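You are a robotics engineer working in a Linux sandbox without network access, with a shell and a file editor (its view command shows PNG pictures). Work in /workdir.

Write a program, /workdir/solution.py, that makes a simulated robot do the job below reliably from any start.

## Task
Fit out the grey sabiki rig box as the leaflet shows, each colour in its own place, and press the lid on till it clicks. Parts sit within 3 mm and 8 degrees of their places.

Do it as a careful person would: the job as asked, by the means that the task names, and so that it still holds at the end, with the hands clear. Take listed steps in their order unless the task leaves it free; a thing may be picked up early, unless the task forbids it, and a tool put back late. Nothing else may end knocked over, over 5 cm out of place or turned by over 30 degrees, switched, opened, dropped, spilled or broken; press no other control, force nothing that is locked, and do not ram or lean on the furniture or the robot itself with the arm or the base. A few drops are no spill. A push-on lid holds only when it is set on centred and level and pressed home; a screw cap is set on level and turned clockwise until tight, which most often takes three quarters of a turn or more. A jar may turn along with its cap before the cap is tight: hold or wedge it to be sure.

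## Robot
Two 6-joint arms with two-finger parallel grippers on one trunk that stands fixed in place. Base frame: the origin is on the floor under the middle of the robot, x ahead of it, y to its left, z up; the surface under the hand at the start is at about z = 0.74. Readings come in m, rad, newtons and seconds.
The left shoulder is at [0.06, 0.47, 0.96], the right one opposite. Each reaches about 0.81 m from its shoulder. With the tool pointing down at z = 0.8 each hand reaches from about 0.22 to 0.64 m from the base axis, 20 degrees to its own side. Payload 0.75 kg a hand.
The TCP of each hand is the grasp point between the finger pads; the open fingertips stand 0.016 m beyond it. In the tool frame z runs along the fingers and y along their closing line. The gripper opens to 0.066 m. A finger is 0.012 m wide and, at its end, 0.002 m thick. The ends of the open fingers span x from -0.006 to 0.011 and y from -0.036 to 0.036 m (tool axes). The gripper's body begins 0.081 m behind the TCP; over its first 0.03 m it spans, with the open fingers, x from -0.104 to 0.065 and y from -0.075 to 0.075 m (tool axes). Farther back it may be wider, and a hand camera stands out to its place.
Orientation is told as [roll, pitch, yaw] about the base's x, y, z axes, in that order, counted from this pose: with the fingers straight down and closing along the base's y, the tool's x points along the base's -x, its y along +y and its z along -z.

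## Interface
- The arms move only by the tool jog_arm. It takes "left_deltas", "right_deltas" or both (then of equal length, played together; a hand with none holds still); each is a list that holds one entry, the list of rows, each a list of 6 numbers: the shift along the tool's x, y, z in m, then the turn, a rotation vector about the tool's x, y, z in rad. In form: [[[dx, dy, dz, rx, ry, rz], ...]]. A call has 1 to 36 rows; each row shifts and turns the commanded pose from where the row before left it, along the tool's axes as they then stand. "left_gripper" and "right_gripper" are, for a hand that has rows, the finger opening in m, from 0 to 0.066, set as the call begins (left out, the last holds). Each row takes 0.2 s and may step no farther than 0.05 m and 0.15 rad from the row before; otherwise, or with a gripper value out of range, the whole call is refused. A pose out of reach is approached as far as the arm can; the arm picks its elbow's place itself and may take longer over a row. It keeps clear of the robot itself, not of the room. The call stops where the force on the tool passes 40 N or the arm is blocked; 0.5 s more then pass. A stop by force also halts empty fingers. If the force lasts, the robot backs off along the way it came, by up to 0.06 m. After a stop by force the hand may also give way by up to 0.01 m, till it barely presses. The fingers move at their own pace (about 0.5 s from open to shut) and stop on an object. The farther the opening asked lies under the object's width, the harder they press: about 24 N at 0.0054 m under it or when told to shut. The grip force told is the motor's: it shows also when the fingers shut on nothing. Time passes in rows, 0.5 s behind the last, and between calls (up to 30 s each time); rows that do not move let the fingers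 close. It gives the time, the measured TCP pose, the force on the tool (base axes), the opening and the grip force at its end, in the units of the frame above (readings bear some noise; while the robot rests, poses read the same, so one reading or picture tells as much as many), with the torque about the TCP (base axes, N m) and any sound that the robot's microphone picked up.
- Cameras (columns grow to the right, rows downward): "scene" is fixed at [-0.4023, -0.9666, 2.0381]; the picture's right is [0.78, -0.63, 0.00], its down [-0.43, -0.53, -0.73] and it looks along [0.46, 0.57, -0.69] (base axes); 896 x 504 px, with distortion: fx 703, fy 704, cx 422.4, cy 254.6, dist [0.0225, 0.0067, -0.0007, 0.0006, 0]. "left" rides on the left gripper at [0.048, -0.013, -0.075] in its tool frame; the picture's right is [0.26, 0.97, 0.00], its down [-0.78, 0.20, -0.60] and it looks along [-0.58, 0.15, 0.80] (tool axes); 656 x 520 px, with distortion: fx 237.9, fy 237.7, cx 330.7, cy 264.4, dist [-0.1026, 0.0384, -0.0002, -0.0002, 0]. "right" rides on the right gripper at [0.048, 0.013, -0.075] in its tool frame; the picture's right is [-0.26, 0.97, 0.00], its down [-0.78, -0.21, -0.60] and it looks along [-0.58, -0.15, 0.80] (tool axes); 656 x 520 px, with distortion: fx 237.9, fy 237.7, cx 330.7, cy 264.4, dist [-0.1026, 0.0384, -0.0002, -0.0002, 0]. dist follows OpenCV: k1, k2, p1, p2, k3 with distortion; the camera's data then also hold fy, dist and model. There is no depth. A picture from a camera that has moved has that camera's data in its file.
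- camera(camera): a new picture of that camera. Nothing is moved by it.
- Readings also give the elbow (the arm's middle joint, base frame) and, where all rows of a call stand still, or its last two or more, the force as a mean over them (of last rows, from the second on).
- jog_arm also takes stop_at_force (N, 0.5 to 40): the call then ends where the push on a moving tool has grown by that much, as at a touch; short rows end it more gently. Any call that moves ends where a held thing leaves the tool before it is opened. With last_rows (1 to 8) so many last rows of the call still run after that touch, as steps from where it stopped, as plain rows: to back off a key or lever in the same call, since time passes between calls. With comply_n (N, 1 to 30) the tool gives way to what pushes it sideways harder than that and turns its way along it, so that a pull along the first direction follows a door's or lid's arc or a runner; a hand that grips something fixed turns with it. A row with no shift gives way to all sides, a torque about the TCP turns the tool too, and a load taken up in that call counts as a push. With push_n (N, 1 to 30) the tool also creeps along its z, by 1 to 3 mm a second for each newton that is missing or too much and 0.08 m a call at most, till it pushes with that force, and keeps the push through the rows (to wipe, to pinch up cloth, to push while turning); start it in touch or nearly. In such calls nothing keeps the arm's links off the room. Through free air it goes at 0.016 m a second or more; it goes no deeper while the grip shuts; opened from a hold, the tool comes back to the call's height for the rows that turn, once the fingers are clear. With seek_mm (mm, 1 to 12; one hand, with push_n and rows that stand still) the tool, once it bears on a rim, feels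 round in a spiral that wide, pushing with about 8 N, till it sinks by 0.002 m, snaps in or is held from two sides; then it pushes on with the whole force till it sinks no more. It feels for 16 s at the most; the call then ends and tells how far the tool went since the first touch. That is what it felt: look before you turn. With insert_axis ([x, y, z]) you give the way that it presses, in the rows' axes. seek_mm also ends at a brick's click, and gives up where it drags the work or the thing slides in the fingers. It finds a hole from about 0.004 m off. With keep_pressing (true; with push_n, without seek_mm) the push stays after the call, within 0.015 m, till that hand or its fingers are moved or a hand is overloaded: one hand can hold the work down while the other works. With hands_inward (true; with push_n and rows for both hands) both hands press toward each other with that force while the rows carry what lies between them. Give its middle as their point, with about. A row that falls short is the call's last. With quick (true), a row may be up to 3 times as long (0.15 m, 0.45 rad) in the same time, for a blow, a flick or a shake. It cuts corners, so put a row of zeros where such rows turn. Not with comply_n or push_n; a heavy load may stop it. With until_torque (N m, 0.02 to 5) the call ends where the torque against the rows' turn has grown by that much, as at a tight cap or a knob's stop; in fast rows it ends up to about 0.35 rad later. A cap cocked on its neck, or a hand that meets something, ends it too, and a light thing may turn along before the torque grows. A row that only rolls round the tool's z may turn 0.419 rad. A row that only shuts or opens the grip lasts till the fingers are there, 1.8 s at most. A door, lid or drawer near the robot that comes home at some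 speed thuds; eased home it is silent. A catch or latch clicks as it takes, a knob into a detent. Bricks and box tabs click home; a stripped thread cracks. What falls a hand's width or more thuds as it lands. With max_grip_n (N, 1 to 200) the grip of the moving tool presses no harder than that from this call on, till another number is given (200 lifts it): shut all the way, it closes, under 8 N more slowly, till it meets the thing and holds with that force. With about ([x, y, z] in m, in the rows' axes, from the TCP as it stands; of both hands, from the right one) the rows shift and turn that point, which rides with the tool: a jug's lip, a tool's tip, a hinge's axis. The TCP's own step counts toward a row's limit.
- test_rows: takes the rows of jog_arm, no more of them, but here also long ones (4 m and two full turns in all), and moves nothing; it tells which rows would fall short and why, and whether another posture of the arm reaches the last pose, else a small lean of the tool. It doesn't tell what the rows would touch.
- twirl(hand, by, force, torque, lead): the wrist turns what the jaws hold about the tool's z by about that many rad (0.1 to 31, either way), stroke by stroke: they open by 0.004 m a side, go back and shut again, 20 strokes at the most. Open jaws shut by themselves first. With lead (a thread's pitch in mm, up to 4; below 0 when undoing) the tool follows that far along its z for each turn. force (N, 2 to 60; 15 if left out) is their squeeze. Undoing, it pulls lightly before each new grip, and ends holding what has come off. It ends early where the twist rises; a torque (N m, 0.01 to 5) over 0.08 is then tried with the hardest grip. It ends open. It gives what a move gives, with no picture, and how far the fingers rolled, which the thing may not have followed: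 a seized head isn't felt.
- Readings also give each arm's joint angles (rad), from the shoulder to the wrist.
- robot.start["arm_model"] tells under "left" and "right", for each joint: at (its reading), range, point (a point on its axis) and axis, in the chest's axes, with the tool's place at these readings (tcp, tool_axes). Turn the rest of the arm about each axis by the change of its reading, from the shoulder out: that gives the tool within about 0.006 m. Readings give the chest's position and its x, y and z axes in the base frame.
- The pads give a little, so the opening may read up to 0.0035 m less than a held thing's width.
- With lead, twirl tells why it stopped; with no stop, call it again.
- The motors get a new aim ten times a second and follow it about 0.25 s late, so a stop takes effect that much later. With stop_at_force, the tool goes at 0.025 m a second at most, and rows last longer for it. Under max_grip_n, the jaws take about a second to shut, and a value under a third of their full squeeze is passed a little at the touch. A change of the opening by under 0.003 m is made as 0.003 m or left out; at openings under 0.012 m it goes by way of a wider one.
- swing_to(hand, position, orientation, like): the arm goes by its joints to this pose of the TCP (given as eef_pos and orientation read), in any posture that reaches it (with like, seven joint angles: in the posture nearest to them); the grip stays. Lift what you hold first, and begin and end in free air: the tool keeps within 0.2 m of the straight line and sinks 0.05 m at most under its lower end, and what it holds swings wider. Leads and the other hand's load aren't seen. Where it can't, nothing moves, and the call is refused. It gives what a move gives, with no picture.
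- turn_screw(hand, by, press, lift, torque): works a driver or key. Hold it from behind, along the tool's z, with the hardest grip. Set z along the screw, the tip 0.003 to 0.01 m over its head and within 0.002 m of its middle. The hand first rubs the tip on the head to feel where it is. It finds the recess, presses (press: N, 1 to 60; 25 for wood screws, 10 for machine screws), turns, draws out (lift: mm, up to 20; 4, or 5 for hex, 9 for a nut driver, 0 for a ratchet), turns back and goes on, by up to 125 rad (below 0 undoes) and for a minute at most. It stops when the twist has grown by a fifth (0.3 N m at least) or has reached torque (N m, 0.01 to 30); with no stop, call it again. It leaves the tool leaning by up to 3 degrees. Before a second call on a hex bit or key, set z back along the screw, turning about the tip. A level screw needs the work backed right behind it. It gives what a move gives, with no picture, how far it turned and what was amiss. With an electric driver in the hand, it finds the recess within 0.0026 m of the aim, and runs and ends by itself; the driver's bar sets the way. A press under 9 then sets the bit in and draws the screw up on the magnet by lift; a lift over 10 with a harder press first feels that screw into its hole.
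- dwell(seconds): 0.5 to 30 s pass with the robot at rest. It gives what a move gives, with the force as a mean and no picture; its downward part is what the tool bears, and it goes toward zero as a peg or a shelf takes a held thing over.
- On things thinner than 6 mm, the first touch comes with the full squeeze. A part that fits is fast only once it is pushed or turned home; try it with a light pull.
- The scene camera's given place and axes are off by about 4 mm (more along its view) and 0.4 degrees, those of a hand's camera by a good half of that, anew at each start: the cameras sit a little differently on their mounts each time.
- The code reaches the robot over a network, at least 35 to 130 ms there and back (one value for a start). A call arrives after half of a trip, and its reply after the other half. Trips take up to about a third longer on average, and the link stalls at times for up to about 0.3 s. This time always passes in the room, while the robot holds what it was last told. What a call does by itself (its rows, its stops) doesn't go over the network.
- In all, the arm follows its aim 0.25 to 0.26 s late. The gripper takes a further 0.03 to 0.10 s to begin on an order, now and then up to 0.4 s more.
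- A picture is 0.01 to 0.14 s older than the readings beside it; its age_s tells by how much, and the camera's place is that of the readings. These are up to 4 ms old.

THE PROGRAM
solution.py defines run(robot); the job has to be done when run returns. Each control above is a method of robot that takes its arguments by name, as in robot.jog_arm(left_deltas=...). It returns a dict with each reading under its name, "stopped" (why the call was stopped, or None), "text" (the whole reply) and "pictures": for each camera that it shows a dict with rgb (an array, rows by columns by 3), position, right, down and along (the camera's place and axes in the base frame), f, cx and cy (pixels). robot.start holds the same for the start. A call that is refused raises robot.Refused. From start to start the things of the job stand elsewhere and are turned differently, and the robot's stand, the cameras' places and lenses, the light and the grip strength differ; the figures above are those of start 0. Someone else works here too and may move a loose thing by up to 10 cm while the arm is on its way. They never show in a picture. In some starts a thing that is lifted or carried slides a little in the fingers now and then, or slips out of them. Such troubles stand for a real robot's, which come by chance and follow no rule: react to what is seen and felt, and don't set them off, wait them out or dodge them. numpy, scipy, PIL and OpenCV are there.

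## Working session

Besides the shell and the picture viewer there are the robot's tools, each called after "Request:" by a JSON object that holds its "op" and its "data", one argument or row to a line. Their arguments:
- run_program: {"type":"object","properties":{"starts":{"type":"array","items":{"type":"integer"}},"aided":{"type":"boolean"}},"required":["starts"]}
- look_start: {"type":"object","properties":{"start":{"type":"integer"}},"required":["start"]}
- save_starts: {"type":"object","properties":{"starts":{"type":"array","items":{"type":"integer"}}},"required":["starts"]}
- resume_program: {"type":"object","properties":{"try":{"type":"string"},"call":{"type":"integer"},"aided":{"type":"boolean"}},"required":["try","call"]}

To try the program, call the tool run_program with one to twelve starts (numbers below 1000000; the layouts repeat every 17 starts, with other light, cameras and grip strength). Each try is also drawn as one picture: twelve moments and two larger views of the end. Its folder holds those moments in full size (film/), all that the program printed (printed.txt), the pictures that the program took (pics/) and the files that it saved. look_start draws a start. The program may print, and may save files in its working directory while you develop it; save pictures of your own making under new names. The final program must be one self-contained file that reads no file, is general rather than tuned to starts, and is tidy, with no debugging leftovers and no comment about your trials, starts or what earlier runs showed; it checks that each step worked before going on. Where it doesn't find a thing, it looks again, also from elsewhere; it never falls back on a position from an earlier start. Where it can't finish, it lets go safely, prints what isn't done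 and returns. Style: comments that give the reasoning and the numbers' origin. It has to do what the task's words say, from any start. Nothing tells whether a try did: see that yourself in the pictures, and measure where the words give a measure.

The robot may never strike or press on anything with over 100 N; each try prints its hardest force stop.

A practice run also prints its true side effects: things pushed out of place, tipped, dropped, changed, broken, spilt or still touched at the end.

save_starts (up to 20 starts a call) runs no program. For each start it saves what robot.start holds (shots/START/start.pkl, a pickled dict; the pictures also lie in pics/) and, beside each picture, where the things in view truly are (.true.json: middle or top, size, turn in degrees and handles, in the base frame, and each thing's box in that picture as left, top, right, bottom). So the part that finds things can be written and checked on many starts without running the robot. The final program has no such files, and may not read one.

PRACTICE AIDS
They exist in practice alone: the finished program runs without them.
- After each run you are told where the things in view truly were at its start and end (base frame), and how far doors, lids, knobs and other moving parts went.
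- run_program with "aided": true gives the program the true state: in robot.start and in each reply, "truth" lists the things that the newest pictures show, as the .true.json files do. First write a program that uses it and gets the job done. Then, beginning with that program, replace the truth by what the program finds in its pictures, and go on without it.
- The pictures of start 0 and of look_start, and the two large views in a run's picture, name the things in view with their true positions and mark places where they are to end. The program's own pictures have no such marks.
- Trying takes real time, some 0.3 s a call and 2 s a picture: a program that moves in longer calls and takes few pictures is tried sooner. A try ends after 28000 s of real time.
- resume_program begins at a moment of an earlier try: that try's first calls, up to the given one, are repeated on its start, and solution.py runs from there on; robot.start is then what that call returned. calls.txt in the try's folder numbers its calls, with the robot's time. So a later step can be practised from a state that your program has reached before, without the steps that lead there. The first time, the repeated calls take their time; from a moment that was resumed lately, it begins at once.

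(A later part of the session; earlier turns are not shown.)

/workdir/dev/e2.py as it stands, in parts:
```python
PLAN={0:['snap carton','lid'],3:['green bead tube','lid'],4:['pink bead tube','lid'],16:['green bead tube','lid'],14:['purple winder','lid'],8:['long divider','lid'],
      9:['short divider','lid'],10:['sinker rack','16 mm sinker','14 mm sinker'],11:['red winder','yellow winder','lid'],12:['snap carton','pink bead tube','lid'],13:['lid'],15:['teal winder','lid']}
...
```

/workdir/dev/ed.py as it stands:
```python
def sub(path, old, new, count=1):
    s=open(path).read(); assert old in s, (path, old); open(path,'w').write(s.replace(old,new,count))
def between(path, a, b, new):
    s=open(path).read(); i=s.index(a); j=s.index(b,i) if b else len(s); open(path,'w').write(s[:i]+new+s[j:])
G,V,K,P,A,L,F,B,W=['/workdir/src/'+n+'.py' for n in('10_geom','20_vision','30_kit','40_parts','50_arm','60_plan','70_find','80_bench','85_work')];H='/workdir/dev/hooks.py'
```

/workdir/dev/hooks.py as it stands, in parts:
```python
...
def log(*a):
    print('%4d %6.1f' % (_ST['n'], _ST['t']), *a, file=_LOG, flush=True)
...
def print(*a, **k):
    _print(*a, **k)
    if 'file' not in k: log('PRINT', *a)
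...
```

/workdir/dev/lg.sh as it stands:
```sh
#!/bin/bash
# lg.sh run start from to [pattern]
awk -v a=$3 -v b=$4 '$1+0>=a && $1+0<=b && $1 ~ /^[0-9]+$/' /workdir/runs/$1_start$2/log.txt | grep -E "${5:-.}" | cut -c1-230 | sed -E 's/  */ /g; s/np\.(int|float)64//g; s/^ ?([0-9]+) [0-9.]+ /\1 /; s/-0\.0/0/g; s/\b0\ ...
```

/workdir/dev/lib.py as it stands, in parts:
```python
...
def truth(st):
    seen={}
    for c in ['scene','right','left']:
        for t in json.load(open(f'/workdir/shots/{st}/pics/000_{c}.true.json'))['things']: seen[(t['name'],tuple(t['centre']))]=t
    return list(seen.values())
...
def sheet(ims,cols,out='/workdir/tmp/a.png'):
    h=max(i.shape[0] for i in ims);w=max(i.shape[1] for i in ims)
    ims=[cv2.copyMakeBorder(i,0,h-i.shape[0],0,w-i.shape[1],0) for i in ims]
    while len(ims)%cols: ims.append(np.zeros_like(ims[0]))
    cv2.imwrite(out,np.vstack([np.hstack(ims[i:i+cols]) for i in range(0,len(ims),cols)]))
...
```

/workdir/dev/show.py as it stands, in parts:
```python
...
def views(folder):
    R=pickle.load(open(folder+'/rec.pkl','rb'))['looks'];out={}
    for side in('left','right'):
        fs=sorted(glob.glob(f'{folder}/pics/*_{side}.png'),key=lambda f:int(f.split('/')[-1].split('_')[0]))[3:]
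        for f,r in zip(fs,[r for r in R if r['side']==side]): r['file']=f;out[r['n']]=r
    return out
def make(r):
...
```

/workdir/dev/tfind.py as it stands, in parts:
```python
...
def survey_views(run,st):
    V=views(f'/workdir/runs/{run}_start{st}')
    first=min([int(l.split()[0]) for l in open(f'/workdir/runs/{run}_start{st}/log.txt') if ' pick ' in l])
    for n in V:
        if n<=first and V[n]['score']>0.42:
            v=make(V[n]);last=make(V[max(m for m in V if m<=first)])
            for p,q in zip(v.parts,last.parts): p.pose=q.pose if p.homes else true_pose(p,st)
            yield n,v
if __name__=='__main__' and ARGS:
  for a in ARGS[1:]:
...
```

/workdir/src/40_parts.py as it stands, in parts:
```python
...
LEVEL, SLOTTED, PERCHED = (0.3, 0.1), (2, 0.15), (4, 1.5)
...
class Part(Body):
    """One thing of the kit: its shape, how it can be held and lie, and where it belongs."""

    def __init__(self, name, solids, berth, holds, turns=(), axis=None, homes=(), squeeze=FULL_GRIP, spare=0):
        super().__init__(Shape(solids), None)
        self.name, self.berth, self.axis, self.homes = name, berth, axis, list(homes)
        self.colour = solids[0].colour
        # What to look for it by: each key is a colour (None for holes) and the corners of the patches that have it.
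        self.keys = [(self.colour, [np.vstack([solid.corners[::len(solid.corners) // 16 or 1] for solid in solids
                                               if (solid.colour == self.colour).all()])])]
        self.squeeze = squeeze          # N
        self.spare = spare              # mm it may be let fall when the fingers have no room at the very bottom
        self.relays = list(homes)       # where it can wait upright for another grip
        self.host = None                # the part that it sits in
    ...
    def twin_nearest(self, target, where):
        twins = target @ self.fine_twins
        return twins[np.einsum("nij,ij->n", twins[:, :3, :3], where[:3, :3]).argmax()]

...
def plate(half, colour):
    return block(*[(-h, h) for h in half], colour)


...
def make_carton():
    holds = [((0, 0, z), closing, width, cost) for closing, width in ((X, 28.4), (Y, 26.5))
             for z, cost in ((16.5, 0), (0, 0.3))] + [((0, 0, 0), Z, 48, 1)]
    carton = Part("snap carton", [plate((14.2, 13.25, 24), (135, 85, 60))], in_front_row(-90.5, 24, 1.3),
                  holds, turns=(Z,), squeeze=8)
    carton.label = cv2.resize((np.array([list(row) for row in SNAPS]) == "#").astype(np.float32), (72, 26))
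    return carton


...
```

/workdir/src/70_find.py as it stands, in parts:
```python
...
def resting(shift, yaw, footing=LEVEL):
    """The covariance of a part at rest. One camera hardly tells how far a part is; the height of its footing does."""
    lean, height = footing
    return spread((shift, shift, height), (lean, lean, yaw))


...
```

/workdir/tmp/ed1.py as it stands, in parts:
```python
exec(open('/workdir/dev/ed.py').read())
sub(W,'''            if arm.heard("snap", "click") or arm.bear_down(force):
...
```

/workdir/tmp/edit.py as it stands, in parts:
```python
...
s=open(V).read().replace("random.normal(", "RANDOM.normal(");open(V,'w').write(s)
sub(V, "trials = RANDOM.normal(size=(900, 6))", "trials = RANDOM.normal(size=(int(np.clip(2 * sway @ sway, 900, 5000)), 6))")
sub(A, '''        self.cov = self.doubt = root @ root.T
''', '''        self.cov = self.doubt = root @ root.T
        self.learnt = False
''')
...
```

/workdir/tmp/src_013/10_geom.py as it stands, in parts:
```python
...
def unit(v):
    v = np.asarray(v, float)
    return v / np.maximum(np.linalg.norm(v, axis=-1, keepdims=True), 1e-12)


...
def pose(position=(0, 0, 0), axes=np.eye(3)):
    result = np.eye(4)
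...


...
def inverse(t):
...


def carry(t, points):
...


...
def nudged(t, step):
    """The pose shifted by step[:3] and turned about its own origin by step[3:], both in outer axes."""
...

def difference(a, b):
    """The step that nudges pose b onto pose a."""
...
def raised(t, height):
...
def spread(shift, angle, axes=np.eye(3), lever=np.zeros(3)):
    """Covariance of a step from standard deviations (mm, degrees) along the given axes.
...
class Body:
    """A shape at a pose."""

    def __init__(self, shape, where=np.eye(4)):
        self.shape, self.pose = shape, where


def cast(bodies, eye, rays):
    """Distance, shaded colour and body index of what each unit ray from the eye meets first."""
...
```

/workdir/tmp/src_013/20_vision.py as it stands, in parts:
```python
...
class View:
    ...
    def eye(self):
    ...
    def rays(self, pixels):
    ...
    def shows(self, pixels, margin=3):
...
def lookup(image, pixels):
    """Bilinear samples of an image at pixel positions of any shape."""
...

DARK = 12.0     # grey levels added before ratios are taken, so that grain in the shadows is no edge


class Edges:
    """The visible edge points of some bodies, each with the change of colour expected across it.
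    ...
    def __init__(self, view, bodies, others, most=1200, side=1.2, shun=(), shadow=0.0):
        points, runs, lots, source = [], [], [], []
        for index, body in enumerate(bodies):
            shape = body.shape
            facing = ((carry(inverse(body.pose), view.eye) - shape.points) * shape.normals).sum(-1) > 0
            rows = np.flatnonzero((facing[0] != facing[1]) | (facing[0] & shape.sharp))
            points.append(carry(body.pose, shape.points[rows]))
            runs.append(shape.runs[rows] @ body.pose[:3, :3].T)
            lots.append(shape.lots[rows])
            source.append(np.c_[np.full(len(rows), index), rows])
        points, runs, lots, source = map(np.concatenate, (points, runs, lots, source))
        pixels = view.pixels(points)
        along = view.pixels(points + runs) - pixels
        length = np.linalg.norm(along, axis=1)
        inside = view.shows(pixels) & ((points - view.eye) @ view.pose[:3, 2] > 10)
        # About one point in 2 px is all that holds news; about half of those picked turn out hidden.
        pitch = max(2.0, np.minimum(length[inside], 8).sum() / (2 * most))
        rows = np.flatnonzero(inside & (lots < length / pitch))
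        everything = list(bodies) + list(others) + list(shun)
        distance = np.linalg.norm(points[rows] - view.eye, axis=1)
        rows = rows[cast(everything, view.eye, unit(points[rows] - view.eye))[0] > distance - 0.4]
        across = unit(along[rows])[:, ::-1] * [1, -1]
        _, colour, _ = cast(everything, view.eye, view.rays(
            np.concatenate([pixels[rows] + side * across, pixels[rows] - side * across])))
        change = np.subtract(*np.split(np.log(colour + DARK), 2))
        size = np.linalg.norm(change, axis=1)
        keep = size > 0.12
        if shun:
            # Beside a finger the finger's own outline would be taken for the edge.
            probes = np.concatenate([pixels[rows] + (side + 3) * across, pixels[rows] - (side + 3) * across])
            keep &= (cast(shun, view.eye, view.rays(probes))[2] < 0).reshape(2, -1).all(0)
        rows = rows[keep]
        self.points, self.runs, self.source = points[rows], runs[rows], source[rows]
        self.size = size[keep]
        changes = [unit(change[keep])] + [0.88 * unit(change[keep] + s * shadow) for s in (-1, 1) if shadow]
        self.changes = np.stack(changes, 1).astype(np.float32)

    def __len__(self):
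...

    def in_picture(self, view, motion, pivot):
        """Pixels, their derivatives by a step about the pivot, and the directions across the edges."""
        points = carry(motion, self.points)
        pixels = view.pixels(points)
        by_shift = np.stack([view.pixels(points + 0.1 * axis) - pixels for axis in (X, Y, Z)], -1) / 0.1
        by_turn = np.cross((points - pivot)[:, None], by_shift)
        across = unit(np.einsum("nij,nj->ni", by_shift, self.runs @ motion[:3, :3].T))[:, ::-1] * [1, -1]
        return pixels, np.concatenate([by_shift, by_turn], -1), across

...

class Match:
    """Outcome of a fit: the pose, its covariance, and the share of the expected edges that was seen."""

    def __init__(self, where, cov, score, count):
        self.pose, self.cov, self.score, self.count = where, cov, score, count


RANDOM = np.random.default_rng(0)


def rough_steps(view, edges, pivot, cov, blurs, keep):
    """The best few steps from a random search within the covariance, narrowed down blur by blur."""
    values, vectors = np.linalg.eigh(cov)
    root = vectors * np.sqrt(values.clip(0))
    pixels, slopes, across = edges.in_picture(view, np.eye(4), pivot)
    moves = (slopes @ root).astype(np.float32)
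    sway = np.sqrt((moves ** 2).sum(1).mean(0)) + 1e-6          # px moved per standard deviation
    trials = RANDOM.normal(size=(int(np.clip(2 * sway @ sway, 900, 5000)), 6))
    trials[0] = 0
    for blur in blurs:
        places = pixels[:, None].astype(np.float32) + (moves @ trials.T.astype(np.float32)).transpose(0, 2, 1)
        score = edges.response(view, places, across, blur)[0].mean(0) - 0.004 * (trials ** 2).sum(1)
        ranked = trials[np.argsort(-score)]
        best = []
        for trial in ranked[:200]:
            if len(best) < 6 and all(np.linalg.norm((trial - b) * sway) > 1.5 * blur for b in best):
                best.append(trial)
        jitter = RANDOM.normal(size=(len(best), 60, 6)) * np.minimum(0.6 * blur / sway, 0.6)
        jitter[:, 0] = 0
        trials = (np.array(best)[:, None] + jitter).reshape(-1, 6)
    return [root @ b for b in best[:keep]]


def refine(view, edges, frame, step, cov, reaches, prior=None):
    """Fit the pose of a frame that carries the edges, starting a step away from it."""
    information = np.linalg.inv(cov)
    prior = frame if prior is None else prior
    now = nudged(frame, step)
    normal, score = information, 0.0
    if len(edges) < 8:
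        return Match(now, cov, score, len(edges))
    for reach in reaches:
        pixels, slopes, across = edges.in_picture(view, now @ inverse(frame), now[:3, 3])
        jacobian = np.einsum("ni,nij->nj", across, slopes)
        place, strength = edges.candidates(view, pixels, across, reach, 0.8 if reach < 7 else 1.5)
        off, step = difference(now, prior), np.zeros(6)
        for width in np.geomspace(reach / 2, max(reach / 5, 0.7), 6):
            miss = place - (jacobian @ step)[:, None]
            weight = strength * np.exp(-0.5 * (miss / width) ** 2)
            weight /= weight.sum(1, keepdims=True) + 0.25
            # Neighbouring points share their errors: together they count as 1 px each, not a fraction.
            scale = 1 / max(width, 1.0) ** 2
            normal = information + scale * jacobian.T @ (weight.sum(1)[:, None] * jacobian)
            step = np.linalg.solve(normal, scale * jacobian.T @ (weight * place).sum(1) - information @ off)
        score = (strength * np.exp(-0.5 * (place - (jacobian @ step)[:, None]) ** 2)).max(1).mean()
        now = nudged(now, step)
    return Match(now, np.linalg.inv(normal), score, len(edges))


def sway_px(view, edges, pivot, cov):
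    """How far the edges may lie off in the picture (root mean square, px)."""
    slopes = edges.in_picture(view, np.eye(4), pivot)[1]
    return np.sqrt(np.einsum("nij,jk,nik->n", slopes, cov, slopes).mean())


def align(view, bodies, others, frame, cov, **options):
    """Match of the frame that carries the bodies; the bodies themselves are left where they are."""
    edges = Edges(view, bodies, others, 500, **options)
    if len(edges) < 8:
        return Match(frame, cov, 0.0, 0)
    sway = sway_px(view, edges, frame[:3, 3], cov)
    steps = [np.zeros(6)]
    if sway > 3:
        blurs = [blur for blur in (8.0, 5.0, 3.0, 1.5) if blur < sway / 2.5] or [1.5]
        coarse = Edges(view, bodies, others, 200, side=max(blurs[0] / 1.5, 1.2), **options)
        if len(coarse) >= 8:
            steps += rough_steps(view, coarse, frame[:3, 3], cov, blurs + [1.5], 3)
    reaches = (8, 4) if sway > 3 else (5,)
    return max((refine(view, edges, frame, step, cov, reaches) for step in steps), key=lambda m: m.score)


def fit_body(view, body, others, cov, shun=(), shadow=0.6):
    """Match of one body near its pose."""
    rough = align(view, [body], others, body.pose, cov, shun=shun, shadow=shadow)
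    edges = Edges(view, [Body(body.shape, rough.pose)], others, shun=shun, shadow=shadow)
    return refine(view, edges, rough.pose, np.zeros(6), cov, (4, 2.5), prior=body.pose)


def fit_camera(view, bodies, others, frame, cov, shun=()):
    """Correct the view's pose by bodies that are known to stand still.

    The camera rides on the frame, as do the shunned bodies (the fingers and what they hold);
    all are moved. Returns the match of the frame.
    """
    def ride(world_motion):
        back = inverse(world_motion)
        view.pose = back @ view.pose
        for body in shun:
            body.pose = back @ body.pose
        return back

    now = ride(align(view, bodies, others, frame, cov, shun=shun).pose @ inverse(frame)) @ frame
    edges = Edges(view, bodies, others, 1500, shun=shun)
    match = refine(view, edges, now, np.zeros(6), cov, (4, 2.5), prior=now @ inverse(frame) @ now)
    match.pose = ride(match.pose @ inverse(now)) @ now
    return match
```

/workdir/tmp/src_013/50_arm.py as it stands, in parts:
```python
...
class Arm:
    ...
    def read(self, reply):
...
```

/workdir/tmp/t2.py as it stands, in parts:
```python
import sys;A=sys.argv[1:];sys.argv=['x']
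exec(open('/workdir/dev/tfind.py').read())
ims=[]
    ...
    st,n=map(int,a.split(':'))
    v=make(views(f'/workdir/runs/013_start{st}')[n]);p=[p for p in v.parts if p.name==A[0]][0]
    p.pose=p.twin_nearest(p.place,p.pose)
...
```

View /workdir/tmp/a.png

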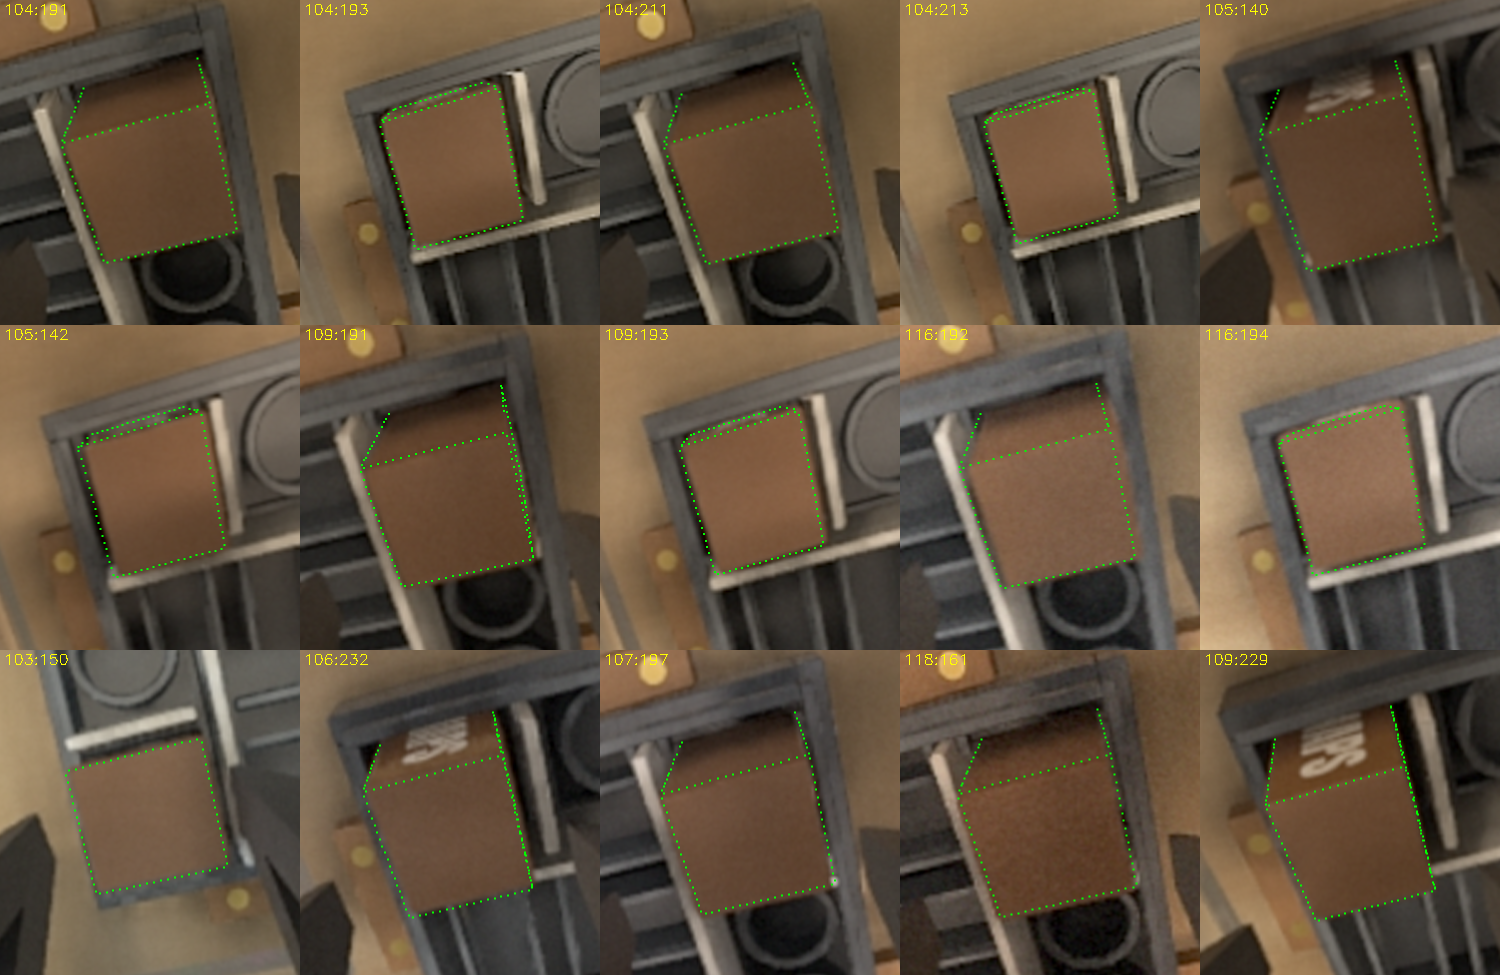

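```bash
cd /workdir && cat > tmp/p1.py <<'E'
exec(open('/workdir/dev/ed.py').read())
between(V,'def refine(','def sway_px','''def refine(edge_sets, frame, step, cov, reaches, prior=None):
    """Fit the pose of a frame that carries the edges, seen in one view or several, starting a step away from it."""
    information = np.linalg.inv(cov)
    prior = frame if prior is None else prior
    now = nudged(frame, step)
    normal, score, count = information, 0.0, sum(map(len, edge_sets))
    if count < 8:
        return Match(now, cov, score, count)
    for reach in reaches:
        found = [edges.measure(now @ inverse(frame), now[:3, 3], reach) for edges in edge_sets if len(edges)]
        jacobian, place, strength = map(np.concatenate, zip(*found))
        off, step = difference(now, prior), np.zeros(6)
        for width in np.geomspace(reach / 2, max(reach / 5, 0.7), 6):
            miss = place - (jacobian @ step)[:, None]
            weight = strength * np.exp(-0.5 * (miss / width) ** 2)
            weight /= weight.sum(1, keepdims=True) + 0.25
            # Neighbouring points share their errors: together they count as 1 px each, not a fraction.
            scale = 1 / max(width, 1.0) ** 2
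            normal = information + scale * jacobian.T @ (weight.sum(1)[:, None] * jacobian)
            step = np.linalg.solve(normal, scale * jacobian.T @ (weight * place).sum(1) - information @ off)
        # An edge counts as seen within a pixel or, from close by, within the half millimetre that the shapes are good to.
        leeway = np.maximum(LEEWAY * np.linalg.norm(jacobian[:, :3], axis=1, keepdims=True), 1)
        score = (strength * np.exp(-0.5 * ((place - (jacobian @ step)[:, None]) / leeway) ** 2)).max(1).mean()
        now = nudged(now, step)
    return Match(now, np.linalg.inv(normal), score, count)


''')
sub(V,'RANDOM = np','LEEWAY = 0.5\nRANDOM = np')
between(V,'    def in_picture(','class Match','''    def in_picture(self, motion, pivot):
        """Pixels, their derivatives by a step about the pivot, and the directions across the edges."""
        points = carry(motion, self.points)
        pixels = self.view.pixels(points)
        by_shift = np.stack([self.view.pixels(points + 0.1 * axis) - pixels for axis in (X, Y, Z)], -1) / 0.1
        by_turn = np.cross((points - pivot)[:, None], by_shift)
        across = unit(np.einsum("nij,nj->ni", by_shift, self.runs @ motion[:3, :3].T))[:, ::-1] * [1, -1]
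        return pixels, np.concatenate([by_shift, by_turn], -1), across

    def response(self, pixels, across, blur):
        """How much the picture at pixels (points x trials x 2) looks like each edge, from 0 to 1, and the raw slope."""
        gx, gy, soft = (np.ascontiguousarray(lookup(image, pixels).swapaxes(1, 2)) for image in self.view.slopes(blur))
        nx, ny = across.T.astype(np.float32)[:, :, None, None]
        slope = gx * nx + gy * ny
        scale = np.float32(2.5 * np.hypot(blur, 0.8)) / (soft + DARK)       # from a blurred step's slope to its height
        wanted = np.maximum((self.changes @ (slope * scale)).max(1), 0)
        total = ((gx * gx + gy * gy) * scale * scale).sum(1)
        # An edge of another direction or another colour change counts for little.
        strength = wanted * wanted * wanted / (total + 1e-4)
        half = np.minimum(0.25 * self.size, 0.25).astype(np.float32)[:, None]
        return strength ** 2 / (strength ** 2 + half ** 2) * self.view.shows(pixels, 1), (self.changes @ slope).max(1)

    def measure(self, motion, pivot, reach):
        """Across each point: its derivatives by a step, and the offsets (px) and strengths of the three best edges."""
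        pixels, slopes, across = self.in_picture(motion, pivot)
        offsets = np.arange(-np.ceil(reach) - 1, np.ceil(reach) + 2)
        strength, slope = self.response(pixels[:, None] + offsets[:, None] * across[:, None], across,
                                        0.8 if reach < 7 else 1.5)
        before, here, after = slope[:, :-2], slope[:, 1:-1], slope[:, 2:]
        strength = strength[:, 1:-1] * ((here > before) & (here >= after))
        place = (offsets[1:-1] + 0.5 * (before - after) / np.minimum(before + after - 2 * here, -1e-6)).clip(-99, 99)
        best = np.argsort(-strength, axis=1)[:, :3]
        return (np.einsum("ni,nij->nj", across, slopes),
                np.take_along_axis(place, best, 1), np.take_along_axis(strength, best, 1))


''')
sub(V,"        self.points, self.runs, self.source = points[rows], runs[rows], source[rows]\n        self.size = size[keep]\n","        self.view, self.points, self.runs, self.size = view, points[rows], runs[rows], size[keep]\n")
sub(V,"points, runs, lots, source = [], [], [], []\n        for index, body in enumerate(bodies):","points, runs, lots = [], [], []\n        for body in bodies:")
sub(V,"            source.append(np.c_[np.full(len(rows), index), rows])\n","")
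sub(V,"points, runs, lots, source = map(np.concatenate, (points, runs, lots, source))","points, runs, lots = map(np.concatenate, (points, runs, lots))")
sub(V,"def rough_steps(view, edges,","def rough_steps(edges,")
sub(V,"edges.in_picture(view, np.eye(4), pivot)\n","edges.in_picture(np.eye(4), pivot)\n")
sub(V,"edges.response(view, places,","edges.response(places,")
sub(V,"def sway_px(view, edges,","def sway_px(edges,")
sub(V,"edges.in_picture(view, np.eye(4), pivot)[1]","edges.in_picture(np.eye(4), pivot)[1]")
sub(V,"sway_px(view, edges,","sway_px(edges,")
sub(V,"rough_steps(view, coarse,","rough_steps(coarse,")
sub(V,"refine(view, edges, frame, step, cov, reaches)","refine([edges], frame, step, cov, reaches)")
sub(V,"refine(view, edges, rough.pose,","refine([edges], rough.pose,")
sub(V,"refine(view, edges, now,","refine([edges], now,")
sub(V,"def fit_camera(",'''def fit_in_stereo(views, body, others, cov):
    """Match of one body in views from several sides, which tell its distance far better than its size in one does."""
    where = body.pose
    for reaches in ((8, 4), (4, 2.5)):
        edge_sets = [Edges(view, [Body(body.shape, where)], others, shun=view.hand, shadow=SHADOW) for view in views]
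        match = refine(edge_sets, where, np.zeros(6), cov, reaches, prior=body.pose)
        where = match.pose
    return match


def fit_camera(''')
sub(V,"def fit_body(view, body, others, cov, shun=(), shadow=0.6):","def fit_body(view, body, others, cov, shun=()):")
sub(V,"shun=shun, shadow=shadow)\n    edges = Edges(view, [Body(body.shape, rough.pose)], others, shun=shun, shadow=shadow)","shun=shun, shadow=SHADOW)\n    edges = Edges(view, [Body(body.shape, rough.pose)], others, shun=shun, shadow=SHADOW)")
sub(V,"so that grain in the shadows is no edge\n","so that grain in the shadows is no edge\nSHADOW = 0.6    # the hand's shadow takes up to half of the light off a part\n")
sub(P,"plate((14.2, 13.25, 24)","plate((14.4, 13.4, 24)")
sub(P,"((X, 28.4), (Y, 26.5))","((X, 28.4), (Y, 26.5))")
E
python3 tmp/p1.py; grep -n "refine(\|in_picture\|\.source\|shadow=" src/*.py dev/*.py | grep -v "^src/20" | head
cat > dev/tconf.py <<'E'
# recompute confirm's scores on recorded views: tconf.py run starts.. (env LW)
import sys;A=sys.argv[1:];sys.argv=['x']
exec(open('/workdir/dev/tfind.py').read())
def cases(run,st):
    V=views(f'/workdir/runs/{run}_start{st}');L=open(f'/workdir/runs/{run}_start{st}/log.txt').read().split('\n');final=False
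    for i,l in enumerate(L):
        if ' berth ' in l: final='True' in l
        if 'GO_IN' in l and ' True ' in l and final:
            name=l.split('GO_IN ')[1].split(' True')[0];ns=[]
            for m in L[i+1:]:
                if '== FIT' in m or ' pick ' in m: break
                if ' look ' in m: ns.append(int(m.split()[0]))
            vs=[make(V[n]) for n in ns[:2]]
            if not vs: continue
            c=[p for p in vs[0].parts if p.name==name];p=min(c,key=lambda p:np.linalg.norm(p.place[:3,3]-vs[0].rec['tool'][:3,3]))
            yield ns,vs,p
if __name__=='__main__' and A:
  out=[]
  for st in map(int,A[1:]):
    for ns,vs,p in cases(A[0],st):
        exp=p.twin_nearest(p.place,p.pose);others=vs[0].fix+[q for q in vs[0].parts if q is not p and q.pose is not None]
        G=[(0,1,1.5,SLOTTED)]+[(h,1.5,3,PERCHED) for h in(6,12,18)]+[(0,5,10,PERCHED)];row=[];ms=[]
        for LEEWAY in(0,0.5):
            ms=[fit_body(vs[0],Body(p.shape,raised(exp,h)),others,resting(s,y,f),vs[0].hand) for h,s,y,f in G]
            row.append((ms[0].score,max(m.score for m in ms[1:])-ms[0].score))
        txt=''
        if len(vs)>1:
            ms+=[fit_body(vs[1],Body(p.shape,raised(exp,h)),others,resting(s,y,f),vs[1].hand) for h,s,y,f in G]
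            js=[fit_in_stereo(vs,Body(p.shape,w),others,spread(3,4)) for w in [exp]+[m.pose for m in ms]];b=max(js,key=lambda m:m.score)
            txt='stereo %.2f %s best %.2f %s'%(js[0].score,difference(js[0].pose,exp)[:3].round(1),b.score,difference(b.pose,exp)[:3].round(1))
        print(st,ns[0],p.name[:9].replace(' ','_'),p.name.split()[-1],'%.2f %.2f %.2f %.2f'%(*row[0],*row[1]),txt,flush=True)
E
python3 dev/tconf.py 013 102 103 104 105 106 107 > tmp/c1.txt & python3 dev/tconf.py 013 108 109 110 116 117 118 > tmp/c2.txt; wait; cat tmp/c1.txt tmp/c2.txt | grep stereo; python3 - <<'E'
import numpy as np,collections
D=collections.defaultdict(list)
for l in open('/workdir/tmp/c1.txt').readlines()+open('/workdir/tmp/c2.txt').readlines():
    w=l.split();D[w[3]].append(list(map(float,w[4:8])))
for k,v in D.items():
    v=np.array(v);print(k,len(v),'min',v.min(0)[[0,2]],'med',np.median(v,0)[[0,2]].round(2),'gain max',np.sort(v[:,1])[-3:],np.sort(v[:,3])[-3:])
E
```

```text
dev/fitD.py:25:        px,sl,ac=e.in_picture(v,np.eye(4),o['tool'][:3,3]);J=np.einsum('ni,nij->nj',ac,sl)
dev/fitD.py:28:            m=e.source[:,0]==b;g[m]=G[s][b][e.source[m,1]]
dev/fitF.py:31:                m=e.source[:,0]==b;g[m,:,j]=((B2[b].shape.points-B[b].shape.points)/.01)[e.source[m,1]]
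dev/fitF.py:33:        px,sl,ac=e.in_picture(v,np.eye(4),v.eye);J=np.einsum('ni,nij->nj',ac,sl);pl,s=e.candidates(v,px,ac,reach,.8)
102 98 10_mm_sin sinker 0.42 0.09 0.43 0.10 stereo 0.52 [ 2.5  0.4 -1.3] best 0.53 [ 2.6  0.4 -1.4]
104 191 snap_cart carton 0.39 0.27 0.36 0.31 stereo 0.58 [1.1 1.4 0.1] best 0.61 [-0.9 -1.8  3.1]
104 211 snap_cart carton 0.41 0.26 0.41 0.27 stereo 0.56 [-1.3 -0.2  6.6] best 0.59 [-0.7 -3.7  5.4]
105 140 snap_cart carton 0.55 0.09 0.56 0.09 stereo 0.49 [ 1.1  1.1 -0.1] best 0.57 [-1.2  3.4  1.4]
105 160 snap_cart carton 0.30 0.21 0.30 0.25 stereo 0.36 [-0.9 -1.2 -0.2] best 0.44 [1.6 2.9 3.2]
105 208 pink_bead tube 0.69 0.11 0.71 0.10 stereo 0.76 [-0.1  0.   1.3] best 0.76 [-0.1  0.   1.3]
106 86 12_mm_sin sinker 0.42 0.11 0.42 0.10 stereo 0.52 [-0.  -0.   0.8] best 0.54 [-0.4 -0.4  1.1]
107 235 green_bea tube 0.64 0.16 0.64 0.16 stereo 0.66 [ 1.5 -0.3 -2.5] best 0.69 [ 1.3 -0.1 -2.4]
108 74 14_mm_sin sinker 0.53 0.06 0.54 0.06 stereo 0.58 [ 0.7 -0.5  0.4] best 0.58 [-0.5 -2.2  0.9]
109 85 12_mm_sin sinker 0.47 0.07 0.47 0.10 stereo 0.59 [ 1.1  0.4 -0.2] best 0.61 [0.8 0.7 0.1]
109 123 10_mm_sin sinker 0.43 0.10 0.43 0.14 stereo 0.53 [ 0.5 -1.  -0.7] best 0.54 [ 0.3 -1.2 -0.6]
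109 191 snap_cart carton 0.54 0.11 0.55 0.10 stereo 0.48 [-0.4  1.1 -0.1] best 0.55 [-2.   2.5 13.9]
110 228 orange_wi winder 0.74 -0.06 0.69 0.00 stereo 0.70 [-1.   1.  -0.3] best 0.73 [-0.7 -0.5 -0.4]
116 98 10_mm_sin sinker 0.46 0.06 0.46 0.06 stereo 0.54 [0.8 0.3 0.2] best 0.55 [0.7 0.5 0.3]
116 192 snap_cart carton 0.45 0.21 0.46 0.21 stereo 0.52 [-1.2 -3.   4.7] best 0.53 [-1.2 -3.2  4.8]
116 289 snap_cart carton 0.45 0.15 0.45 0.15 stereo 0.56 [-0.7 -1.   4.8] best 0.56 [-0.7 -1.   4.8]
117 350 purple_wi winder 0.67 0.02 0.67 0.02 stereo 0.66 [2.4 0.5 0. ] best 0.67 [2.3 0.5 0.1]
rack 9 min [0.83 0.84] med [0.85 0.87] gain max [0.01 0.02 0.02] [0.01 0.02 0.02]
sinker 37 min [0.42 0.42] med [0.56 0.56] gain max [0.09 0.1  0.11] [0.1  0.1  0.14]
divider 36 min [0.82 0.82] med [0.92 0.92] gain max [0.02 0.02 0.04] [0.02 0.02 0.03]
carton 17 min [0.3 0.3] med [0.55 0.56] gain max [0.21 0.26 0.27] [0.25 0.27 0.31]
tube 21 min [0.42 0.45] med [0.71 0.71] gain max [0.07 0.11 0.16] [0.07 0.1  0.16]
winder 81 min [0.6  0.62] med [0.73 0.73] gain max [0.05 0.06 0.11] [0.06 0.06 0.1 ]
lid 6 min [0.6  0.61] med [0.69 0.7 ] gain max [0.   0.   0.06] [0.   0.   0.06]
```

```bash
cd /workdir && dev/lg.sh 013 104 176 240 "load|see snap|passes|fingers|GO_IN|FIT|pick|berth" | cut -c1-190
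```

```text
177 see snap carton True 0.77/116 moved (0 0.1 0 | -0.1 -0.1 0.2) at [-112.2 -166.9 24. ] (0.3, 0.1)
179 fingers r 0 -> 28.4 N 6.7 {'max_grip_n': 8}
180 see snap carton True 0.78/104 moved (0.5 -1.4 0 | -0.1 0.4 0) at [-111.7 -168.4 24. ] (1, 0.1)
180 berth (array([-31.5, -90.5, 28. ]), np.True_)
182 load True 0.67/104 0.67/104 0.66/105 0.67/103 0.66/104 0.67/104 0.67/105 from seat (0.1 0.2 0.1 | 0 -0.9 0.1) at [-33. -88.7 68.7]
183 passes (0.8 1.0 16.0 | 0 0 0) True part off (0.2 -0.6 14.0 | -0.2 0 0)
184 passes (0.4 0 13.5 | 0 0 0) True part off (0 1.0 12.6 | 0.1 0.2 -0.1)
185 passes (0.4 0 8.5 | 0 0 0) True part off (0.4 0.2 7.2 | 0 -0.4 0.2)
186 passes (-0.8 0 7.2 | 0 0 0) True part off (-1.6 0.4 6.1 | 0 0.1 0.1)
187 passes (-0.8 0 2.5 | 0 0 0) True part off (-1.1 -0.7 1.6 | -0.3 0 0.2)
188 passes (-0.2 0 -0.5 | 0 0 0) True part off (-1.1 -0.7 -0.4 | 0 0.1 0)
188 GO_IN snap carton True height -0.5 final
189 fingers r 42.4 -> 42.2 N 0.1 {}
191 see snap carton True 0.35/95 0.68/108 0.57/118 0.57/118 0.67/112 moved (-1.5 -4.1 6.2 | -4.5 1.6 0.3) at [-33. -94.6 34.2] (4, 1.5)
193 see snap carton True 0.64/81 0.76/98 moved (0 -0.3 7.8 | 0.4 -2.5 -0.5) at [-31.5 -90.8 35.8] (4, 1.5)
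193 pick snap carton ('right', 0, 28.4)
195 see snap carton True 0.70/105 0.72/104 moved (-1.9 -3.3 -0.2 | -3.4 4.1 0.3) at [-33.4 -94.1 35.6] (4, 1.5)
197 see snap carton True 0.59/100 0.58/103 moved (0.4 0.9 -0.3 | 1.6 1.1 0.2) at [-33. -93.2 35.3] (4, 1.5)
199 fingers r 0 -> 28.4 N 6.3 {'max_grip_n': 8}
200 see snap carton True 0.56/79 moved (0 -1.3 -2.4 | -2.1 -1.8 -0.1) at [-33. -94.5 32.9] (4, 1.5)
200 berth (array([-31.5, -90.5, 28. ]), np.True_)
202 load True 0.44/129 0.57/100 0.62/100 0.63/100 0.64/100 0.64/100 0.64/100 SLIPPED from seat (-3.4 -0.7 3.5 | 2.1 -4.0 -0.2) at [-30.8 -85.5 65.7]
203 passes (0.8 1.0 16.0 | 0 0 0) True part off (0.1 0.5 16.0 | 0.1 -0.2 -0.2)
204 passes (0.4 0 13.5 | 0 0 0) True part off (-0.6 -0.2 11.5 | -0.1 0 -0.2)
205 passes (0.4 0 8.5 | 0 0 0) True part off (0.2 0 7.5 | -0.1 -0.2 -0.1)
206 passes (-0.8 0 7.2 | 0 0 0) True part off (-1.6 0.2 4.5 | 0 0.3 -0.2)
207 passes (-0.8 0 2.5 | 0 0 0) True part off (0 -0.5 2.7 | -0.2 -0.1 0.2)
208 passes (-0.2 0 -0.5 | 0 0 0) True part off (-0.9 0.2 2.2 | 0 0.1 0)
208 GO_IN snap carton True height -0.5 final
209 fingers r 42.4 -> 42.5 N 0 {}
211 see snap carton True 0.40/95 0.65/96 0.65/97 0.55/103 0.65/95 moved (-1.0 -4.7 7.5 | -6.1 1.1 -0.8) at [-32.5 -95.2 35.5] (4, 1.5)
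213 see snap carton True 0.52/90 0.65/96 0.81/80 moved (-2.1 1.0 17.0 | -2.2 -1.1 -0.5) at [-33.6 -89.5 45. ] (4, 1.5)
213 pick snap carton ('right', 0, 28.4)
215 see snap carton True 0.68/102 0.57/89 moved (-0.3 -4.1 -5.5 | 0 2.3 0.4) at [-34. -93.6 39.4] (4, 1.5)
217 see snap carton True 0.66/123 0.65/125 moved (0.8 -2.3 -3.5 | -4.5 0.7 0.2) at [-33.2 -95.9 35.9] (4, 1.5)
217 pick snap carton ('right', 0, 28.4)
219 see snap carton True 0.64/98 0.63/98 moved (0.4 1.0 3.2 | 6.4 0.1 -0.5) at [-32.8 -94.9 39.1] (4, 1.5)
221 see snap carton True 0.66/105 0.64/107 moved (0 -1.3 -2.8 | -5.8 -0.3 0) at [-32.8 -96.2 36.3] (4, 1.5)
221 pick snap carton ('right', 0, 28.4)
223 see snap carton True 0.58/87 0.58/95 moved (-0.1 1.3 2.6 | 6.6 0.2 -0.3) at [-32.9 -94.9 38.9] (4, 1.5)
225 see snap carton True 0.66/108 0.66/109 moved (0.2 -1.5 -2.6 | -6.2 -0.5 0) at [-32.7 -96.4 36.2] (4, 1.5)
225 pick snap carton ('right', 0, 28.4)
227 see snap carton True 0.61/98 0.61/88 moved (-0.2 1.4 2.4 | 6.4 -0.3 -0.5) at [-32.9 -95. 38.7] (4, 1.5)
229 see snap carton True 0.67/105 0.67/106 moved (0.3 -0.7 -3.3 | -6.1 -0.9 0.4) at [-32.5 -95.7 35.3] (4, 1.5)
229 pick snap carton ('right', 0, 28.4)
231 see snap carton True 0.60/114 0.60/115 moved (-0.3 -0.5 0.9 | -3.6 1.4 -0.6) at [-32.9 -96.2 36.2] (4, 1.5)
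233 see snap carton True 0.57/91 0.61/90 moved (0 1.8 0.2 | 8.6 -0.1 0.5) at [-32.9 -94.3 36.4] (4, 1.5)
233 pick snap carton ('right', 0, 28.4)
235 see snap carton True 0.68/107 0.68/106 moved (-0.2 -1.3 1.4 | -5.7 0.2 0.2) at [-33. -95.6 37.8] (4, 1.5)
237 see snap carton True 0.55/101 0.55/101 moved (0 -0.1 -2.1 | -1.6 0.5 -0.1) at [-33.1 -95.7 35.7] (4, 1.5)
239 fingers r 0 -> 28.4 N 6.2 {'max_grip_n': 8}
240 see snap carton True 0.60/74 moved (-0.1 0.2 -1.2 | 0.8 -0.3 0.8) at [-33.2 -95.6 34.5] (4, 1.5)
240 berth (array([-31.5, -90.5, 28. ]), np.True_)
```

```bash
cd /workdir && cat > tmp/t3.py <<'E'
import sys;A=sys.argv[1:];sys.argv=['x']
exec(open('/workdir/dev/tfind.py').read())
for st in (0,2,3,7): print([{k:t[k] for k in t if k in('name','size')} for t in truth(st) if t['name'] in('snap carton','pink bead tube','12 mm sinker')])
ims=[]
for a in A[1:]:
    st,n=map(int,a.split(':'))
    v=make(views(f'/workdir/runs/013_start{st}')[n]);p=[p for p in v.parts if p.name==A[0]][0]
    p.pose=p.twin_nearest(p.place,p.pose);others=v.fix+[q for q in v.parts if q is not p and q.pose is not None]
    m=fit_body(v,p,others,resting(1,1.5,SLOTTED),v.hand);p.pose=m.pose
    c=v.pixels((p.pose[:3,3]+10*Z)[None])[0].astype(int);sc=4.5;w,h=110,120
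    im=(cv2.resize(v.rgb[:,:,::-1]/255,None,fx=sc,fy=sc,interpolation=cv2.INTER_CUBIC).clip(0,1)**.6*255).astype(np.uint8)
    e=Edges(v,[p],others,shun=v.fingers,shadow=.6);J,pl,s=e.measure(np.eye(4),p.pose[:3,3],4);px,_,ac=e.in_picture(np.eye(4),p.pose[:3,3])
    for u,d,o,k in zip(px,ac,pl[:,0],s[:,0]):
        x,y=np.round((u+.5)*sc-.5).astype(int);im[y:y+2,x:x+2]=(0,255,0)
        if k>0.3: x,y=np.round((u+d*o+.5)*sc-.5).astype(int);im[y:y+2,x:x+2]=(255,0,255) if k>0.6 else (255,255,0)
    im=cv2.getRectSubPix(im,(int(w*sc),int(h*sc)),(float(c[0]*sc),float(c[1]*sc)))
    cv2.putText(im,a+' %.2f'%m.score,(3,14),0,.5,(0,255,255),1);ims.append(im)
sheet(ims,3)
E
python3 tmp/t3.py "snap carton" 104:191 104:193 116:192 116:194 109:193 107:197
```

```text
[{'name': 'pink bead tube', 'size': [0.022, 0.022, 0.047]}, {'name': 'snap carton', 'size': [0.027, 0.029, 0.048]}]
[{'name': 'pink bead tube', 'size': [0.022, 0.022, 0.047]}, {'name': 'snap carton', 'size': [0.027, 0.029, 0.048]}]
[{'name': 'pink bead tube', 'size': [0.022, 0.022, 0.047]}, {'name': 'snap carton', 'size': [0.027, 0.029, 0.048]}]
[{'name': 'pink bead tube', 'size': [0.022, 0.022, 0.047]}, {'name': 'snap carton', 'size': [0.027, 0.029, 0.048]}]
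```

View /workdir/tmp/a.png

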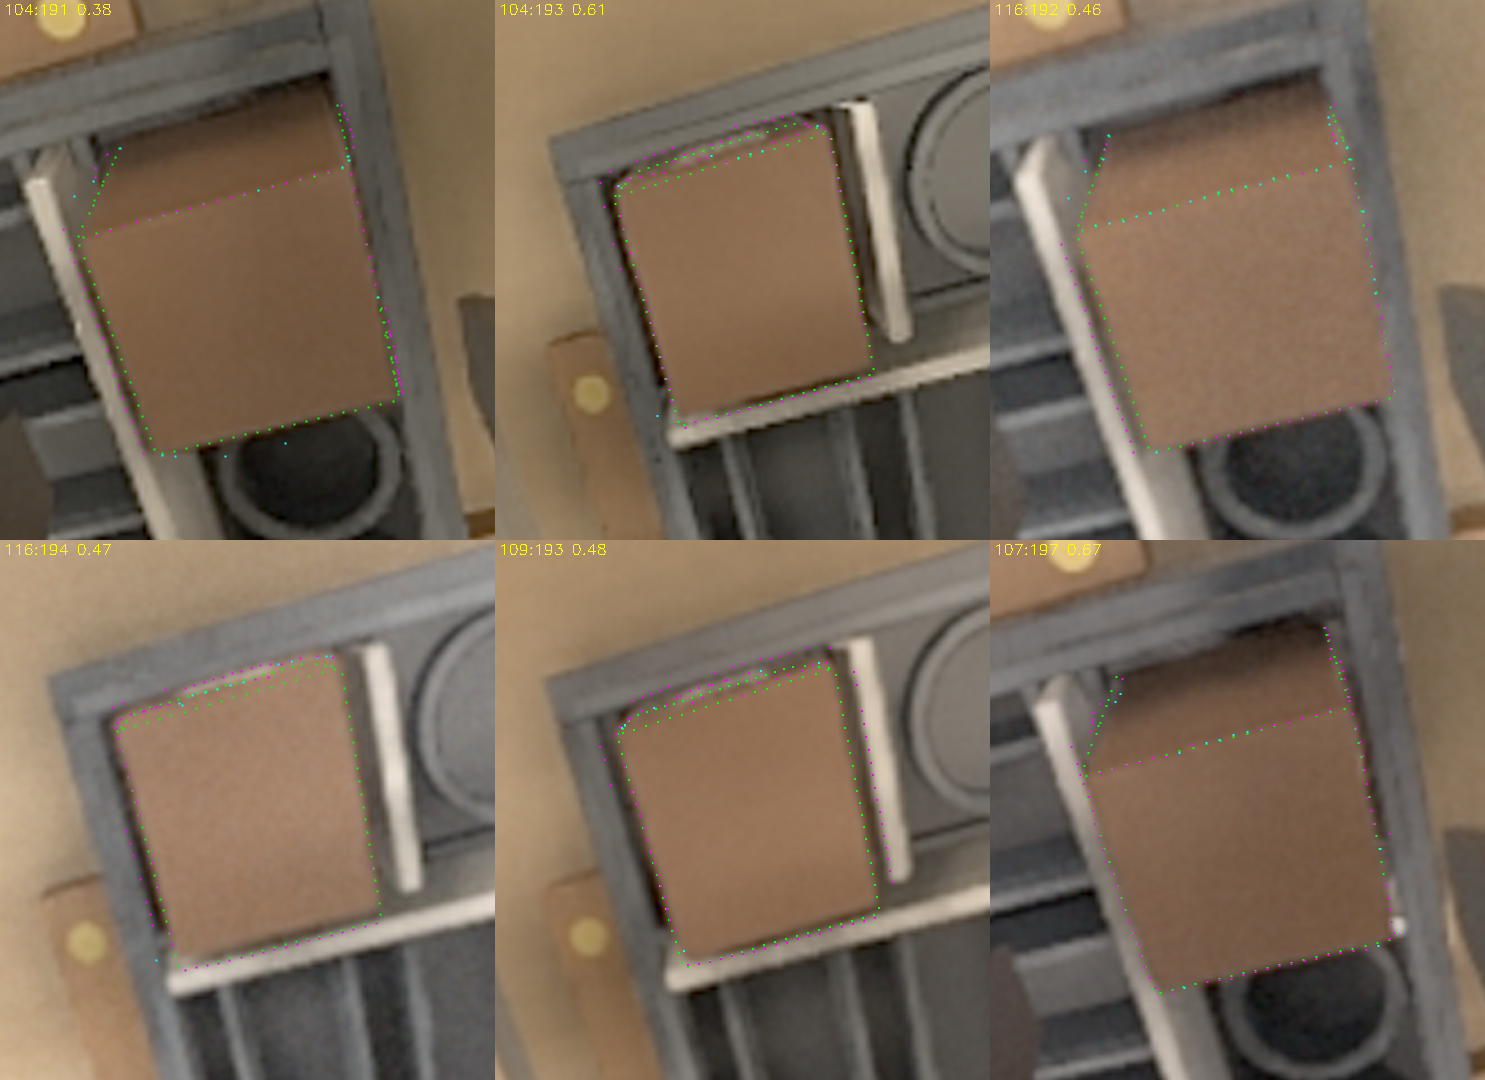

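```bash
cd /workdir && cat > tmp/p1.py <<'E'
exec(open('/workdir/dev/ed.py').read())
sub(V,"        _, colour, _ = cast(everything, view.eye, view.rays(\n","        _, colour, owner = cast(everything, view.eye, view.rays(\n")
sub(V,'''        changes = [unit(change[keep])] + [0.88 * unit(change[keep] + s * shadow) for s in (-1, 1) if shadow]
        self.changes = np.stack(changes, 1).astype(np.float32)
''','''        changes = [unit(change)]
        if shadow:
            # The side of a neighbouring part may be all but black in the gap between the two.
            neighbour = (owner >= len(bodies)) & np.array([body.loose for body in everything])[owner]
            gloomy = np.subtract(*np.split(np.log(np.where(neighbour[:, None], GLOOM, colour) + DARK), 2))
            changes += [0.88 * unit(change - shadow), 0.88 * unit(change + shadow), unit(gloomy)]
        self.changes = np.stack(changes, 1)[keep].astype(np.float32)
''')
sub(V,"SHADOW = 0.6 ","GLOOM = (50, 42, 35)\nSHADOW = 0.6 ")
sub(G,'''    """A shape at a pose."""

''','''    """A shape at a pose."""

    loose = False

''')
sub(P,'''how it can be held and lie, and where it belongs."""

''','''how it can be held and lie, and where it belongs."""

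    loose = True

''')
E
python3 tmp/p1.py; cat > dev/tconf.sh <<'E'
cd /workdir
python3 dev/tconf.py 013 102 103 104 105 106 107 > tmp/c1.txt & python3 dev/tconf.py 013 108 109 110 116 117 118 > tmp/c2.txt; wait; cat tmp/c1.txt tmp/c2.txt | grep stereo | grep -E "${1:-.}"; python3 - <<'F'
import numpy as np,collections
D=collections.defaultdict(list)
for l in open('/workdir/tmp/c1.txt').readlines()+open('/workdir/tmp/c2.txt').readlines():
    w=l.split();D[w[3]].append(list(map(float,w[4:8])))
for k,v in D.items():
    v=np.array(v);print(k,len(v),'min',v.min(0)[[0,2]],'med',np.median(v,0)[[0,2]].round(2),'gain max',np.sort(v[:,1])[-3:],np.sort(v[:,3])[-3:])
F
E
bash dev/tconf.sh
```

```text
102 98 10_mm_sin sinker 0.44 0.07 0.44 0.07 stereo 0.52 [ 2.5  0.3 -1.4] best 0.54 [ 2.5  0.5 -1.3]
104 191 snap_cart carton 0.69 -0.01 0.69 -0.01 stereo 0.70 [-1.5  0.4 -0.5] best 0.71 [-1.7  0.3 -0.4]
104 211 snap_cart carton 0.69 0.01 0.69 0.01 stereo 0.72 [-1.7  0.3 -0.2] best 0.74 [-1.6  0.2 -0.1]
105 140 snap_cart carton 0.59 -0.01 0.60 -0.01 stereo 0.59 [ 1.2  1.1 -1.5] best 0.61 [ 1.5  0.7 -1.7]
105 160 snap_cart carton 0.48 0.17 0.48 0.17 stereo 0.48 [-1.   0.8  3.1] best 0.67 [-2.2  1.2  2.9]
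105 208 pink_bead tube 0.69 0.11 0.72 0.10 stereo 0.76 [-0.1  0.   1.3] best 0.77 [-0.1  0.1  1.3]
106 86 12_mm_sin sinker 0.43 0.09 0.43 0.10 stereo 0.50 [-0.7  0.4  1.6] best 0.55 [-0.7 -0.2  1.5]
107 235 green_bea tube 0.65 0.16 0.65 0.16 stereo 0.68 [ 1.5 -0.3 -2.4] best 0.70 [ 1.2 -0.2 -2.4]
108 74 14_mm_sin sinker 0.56 0.03 0.55 0.06 stereo 0.60 [ 0.8 -0.6  0.3] best 0.61 [ 0.8 -0.4  0.2]
109 85 12_mm_sin sinker 0.48 0.06 0.49 0.09 stereo 0.60 [ 0.8 -0.2 -0.3] best 0.61 [0.9 0.  0.3]
109 123 10_mm_sin sinker 0.44 0.08 0.45 0.18 stereo 0.53 [-1.9 -0.   5.2] best 0.54 [-0.8  1.4  4.8]
109 191 snap_cart carton 0.54 0.11 0.54 0.12 stereo 0.60 [-0.4  0.8  0.2] best 0.61 [0.3 0.8 0.3]
110 228 orange_wi winder 0.74 -0.06 0.69 0.00 stereo 0.70 [-1.   1.  -0.3] best 0.73 [-0.7 -0.5 -0.4]
116 98 10_mm_sin sinker 0.47 0.02 0.47 0.05 stereo 0.53 [ 1.3  0.2 -0.7] best 0.56 [0.6 0.6 0.8]
116 192 snap_cart carton 0.59 0.07 0.59 0.08 stereo 0.66 [-1.8  0.7  0. ] best 0.66 [-1.6  0.7  0. ]
116 289 snap_cart carton 0.50 0.14 0.50 0.14 stereo 0.59 [-0.7 -0.   2.6] best 0.62 [-0.6 -0.1  2.8]
117 350 purple_wi winder 0.67 0.01 0.67 0.01 stereo 0.66 [2.4 0.5 0. ] best 0.67 [2.3 0.5 0.1]
rack 9 min [0.83 0.84] med [0.85 0.87] gain max [0.01 0.02 0.02] [0.01 0.02 0.02]
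sinker 37 min [0.42 0.43] med [0.56 0.56] gain max [0.08 0.09 0.14] [0.09 0.1  0.18]
divider 36 min [0.82 0.82] med [0.92 0.92] gain max [0.04 0.04 0.07] [0.02 0.02 0.07]
carton 17 min [0.48 0.48] med [0.64 0.65] gain max [0.11 0.14 0.17] [0.12 0.14 0.17]
tube 21 min [0.54 0.58] med [0.71 0.72] gain max [0.07 0.11 0.16] [0.07 0.1  0.16]
winder 81 min [0.6  0.62] med [0.73 0.73] gain max [0.04 0.06 0.11] [0.05 0.07 0.12]
lid 6 min [0.6  0.61] med [0.69 0.7 ] gain max [0.   0.   0.06] [0.   0.   0.06]
```

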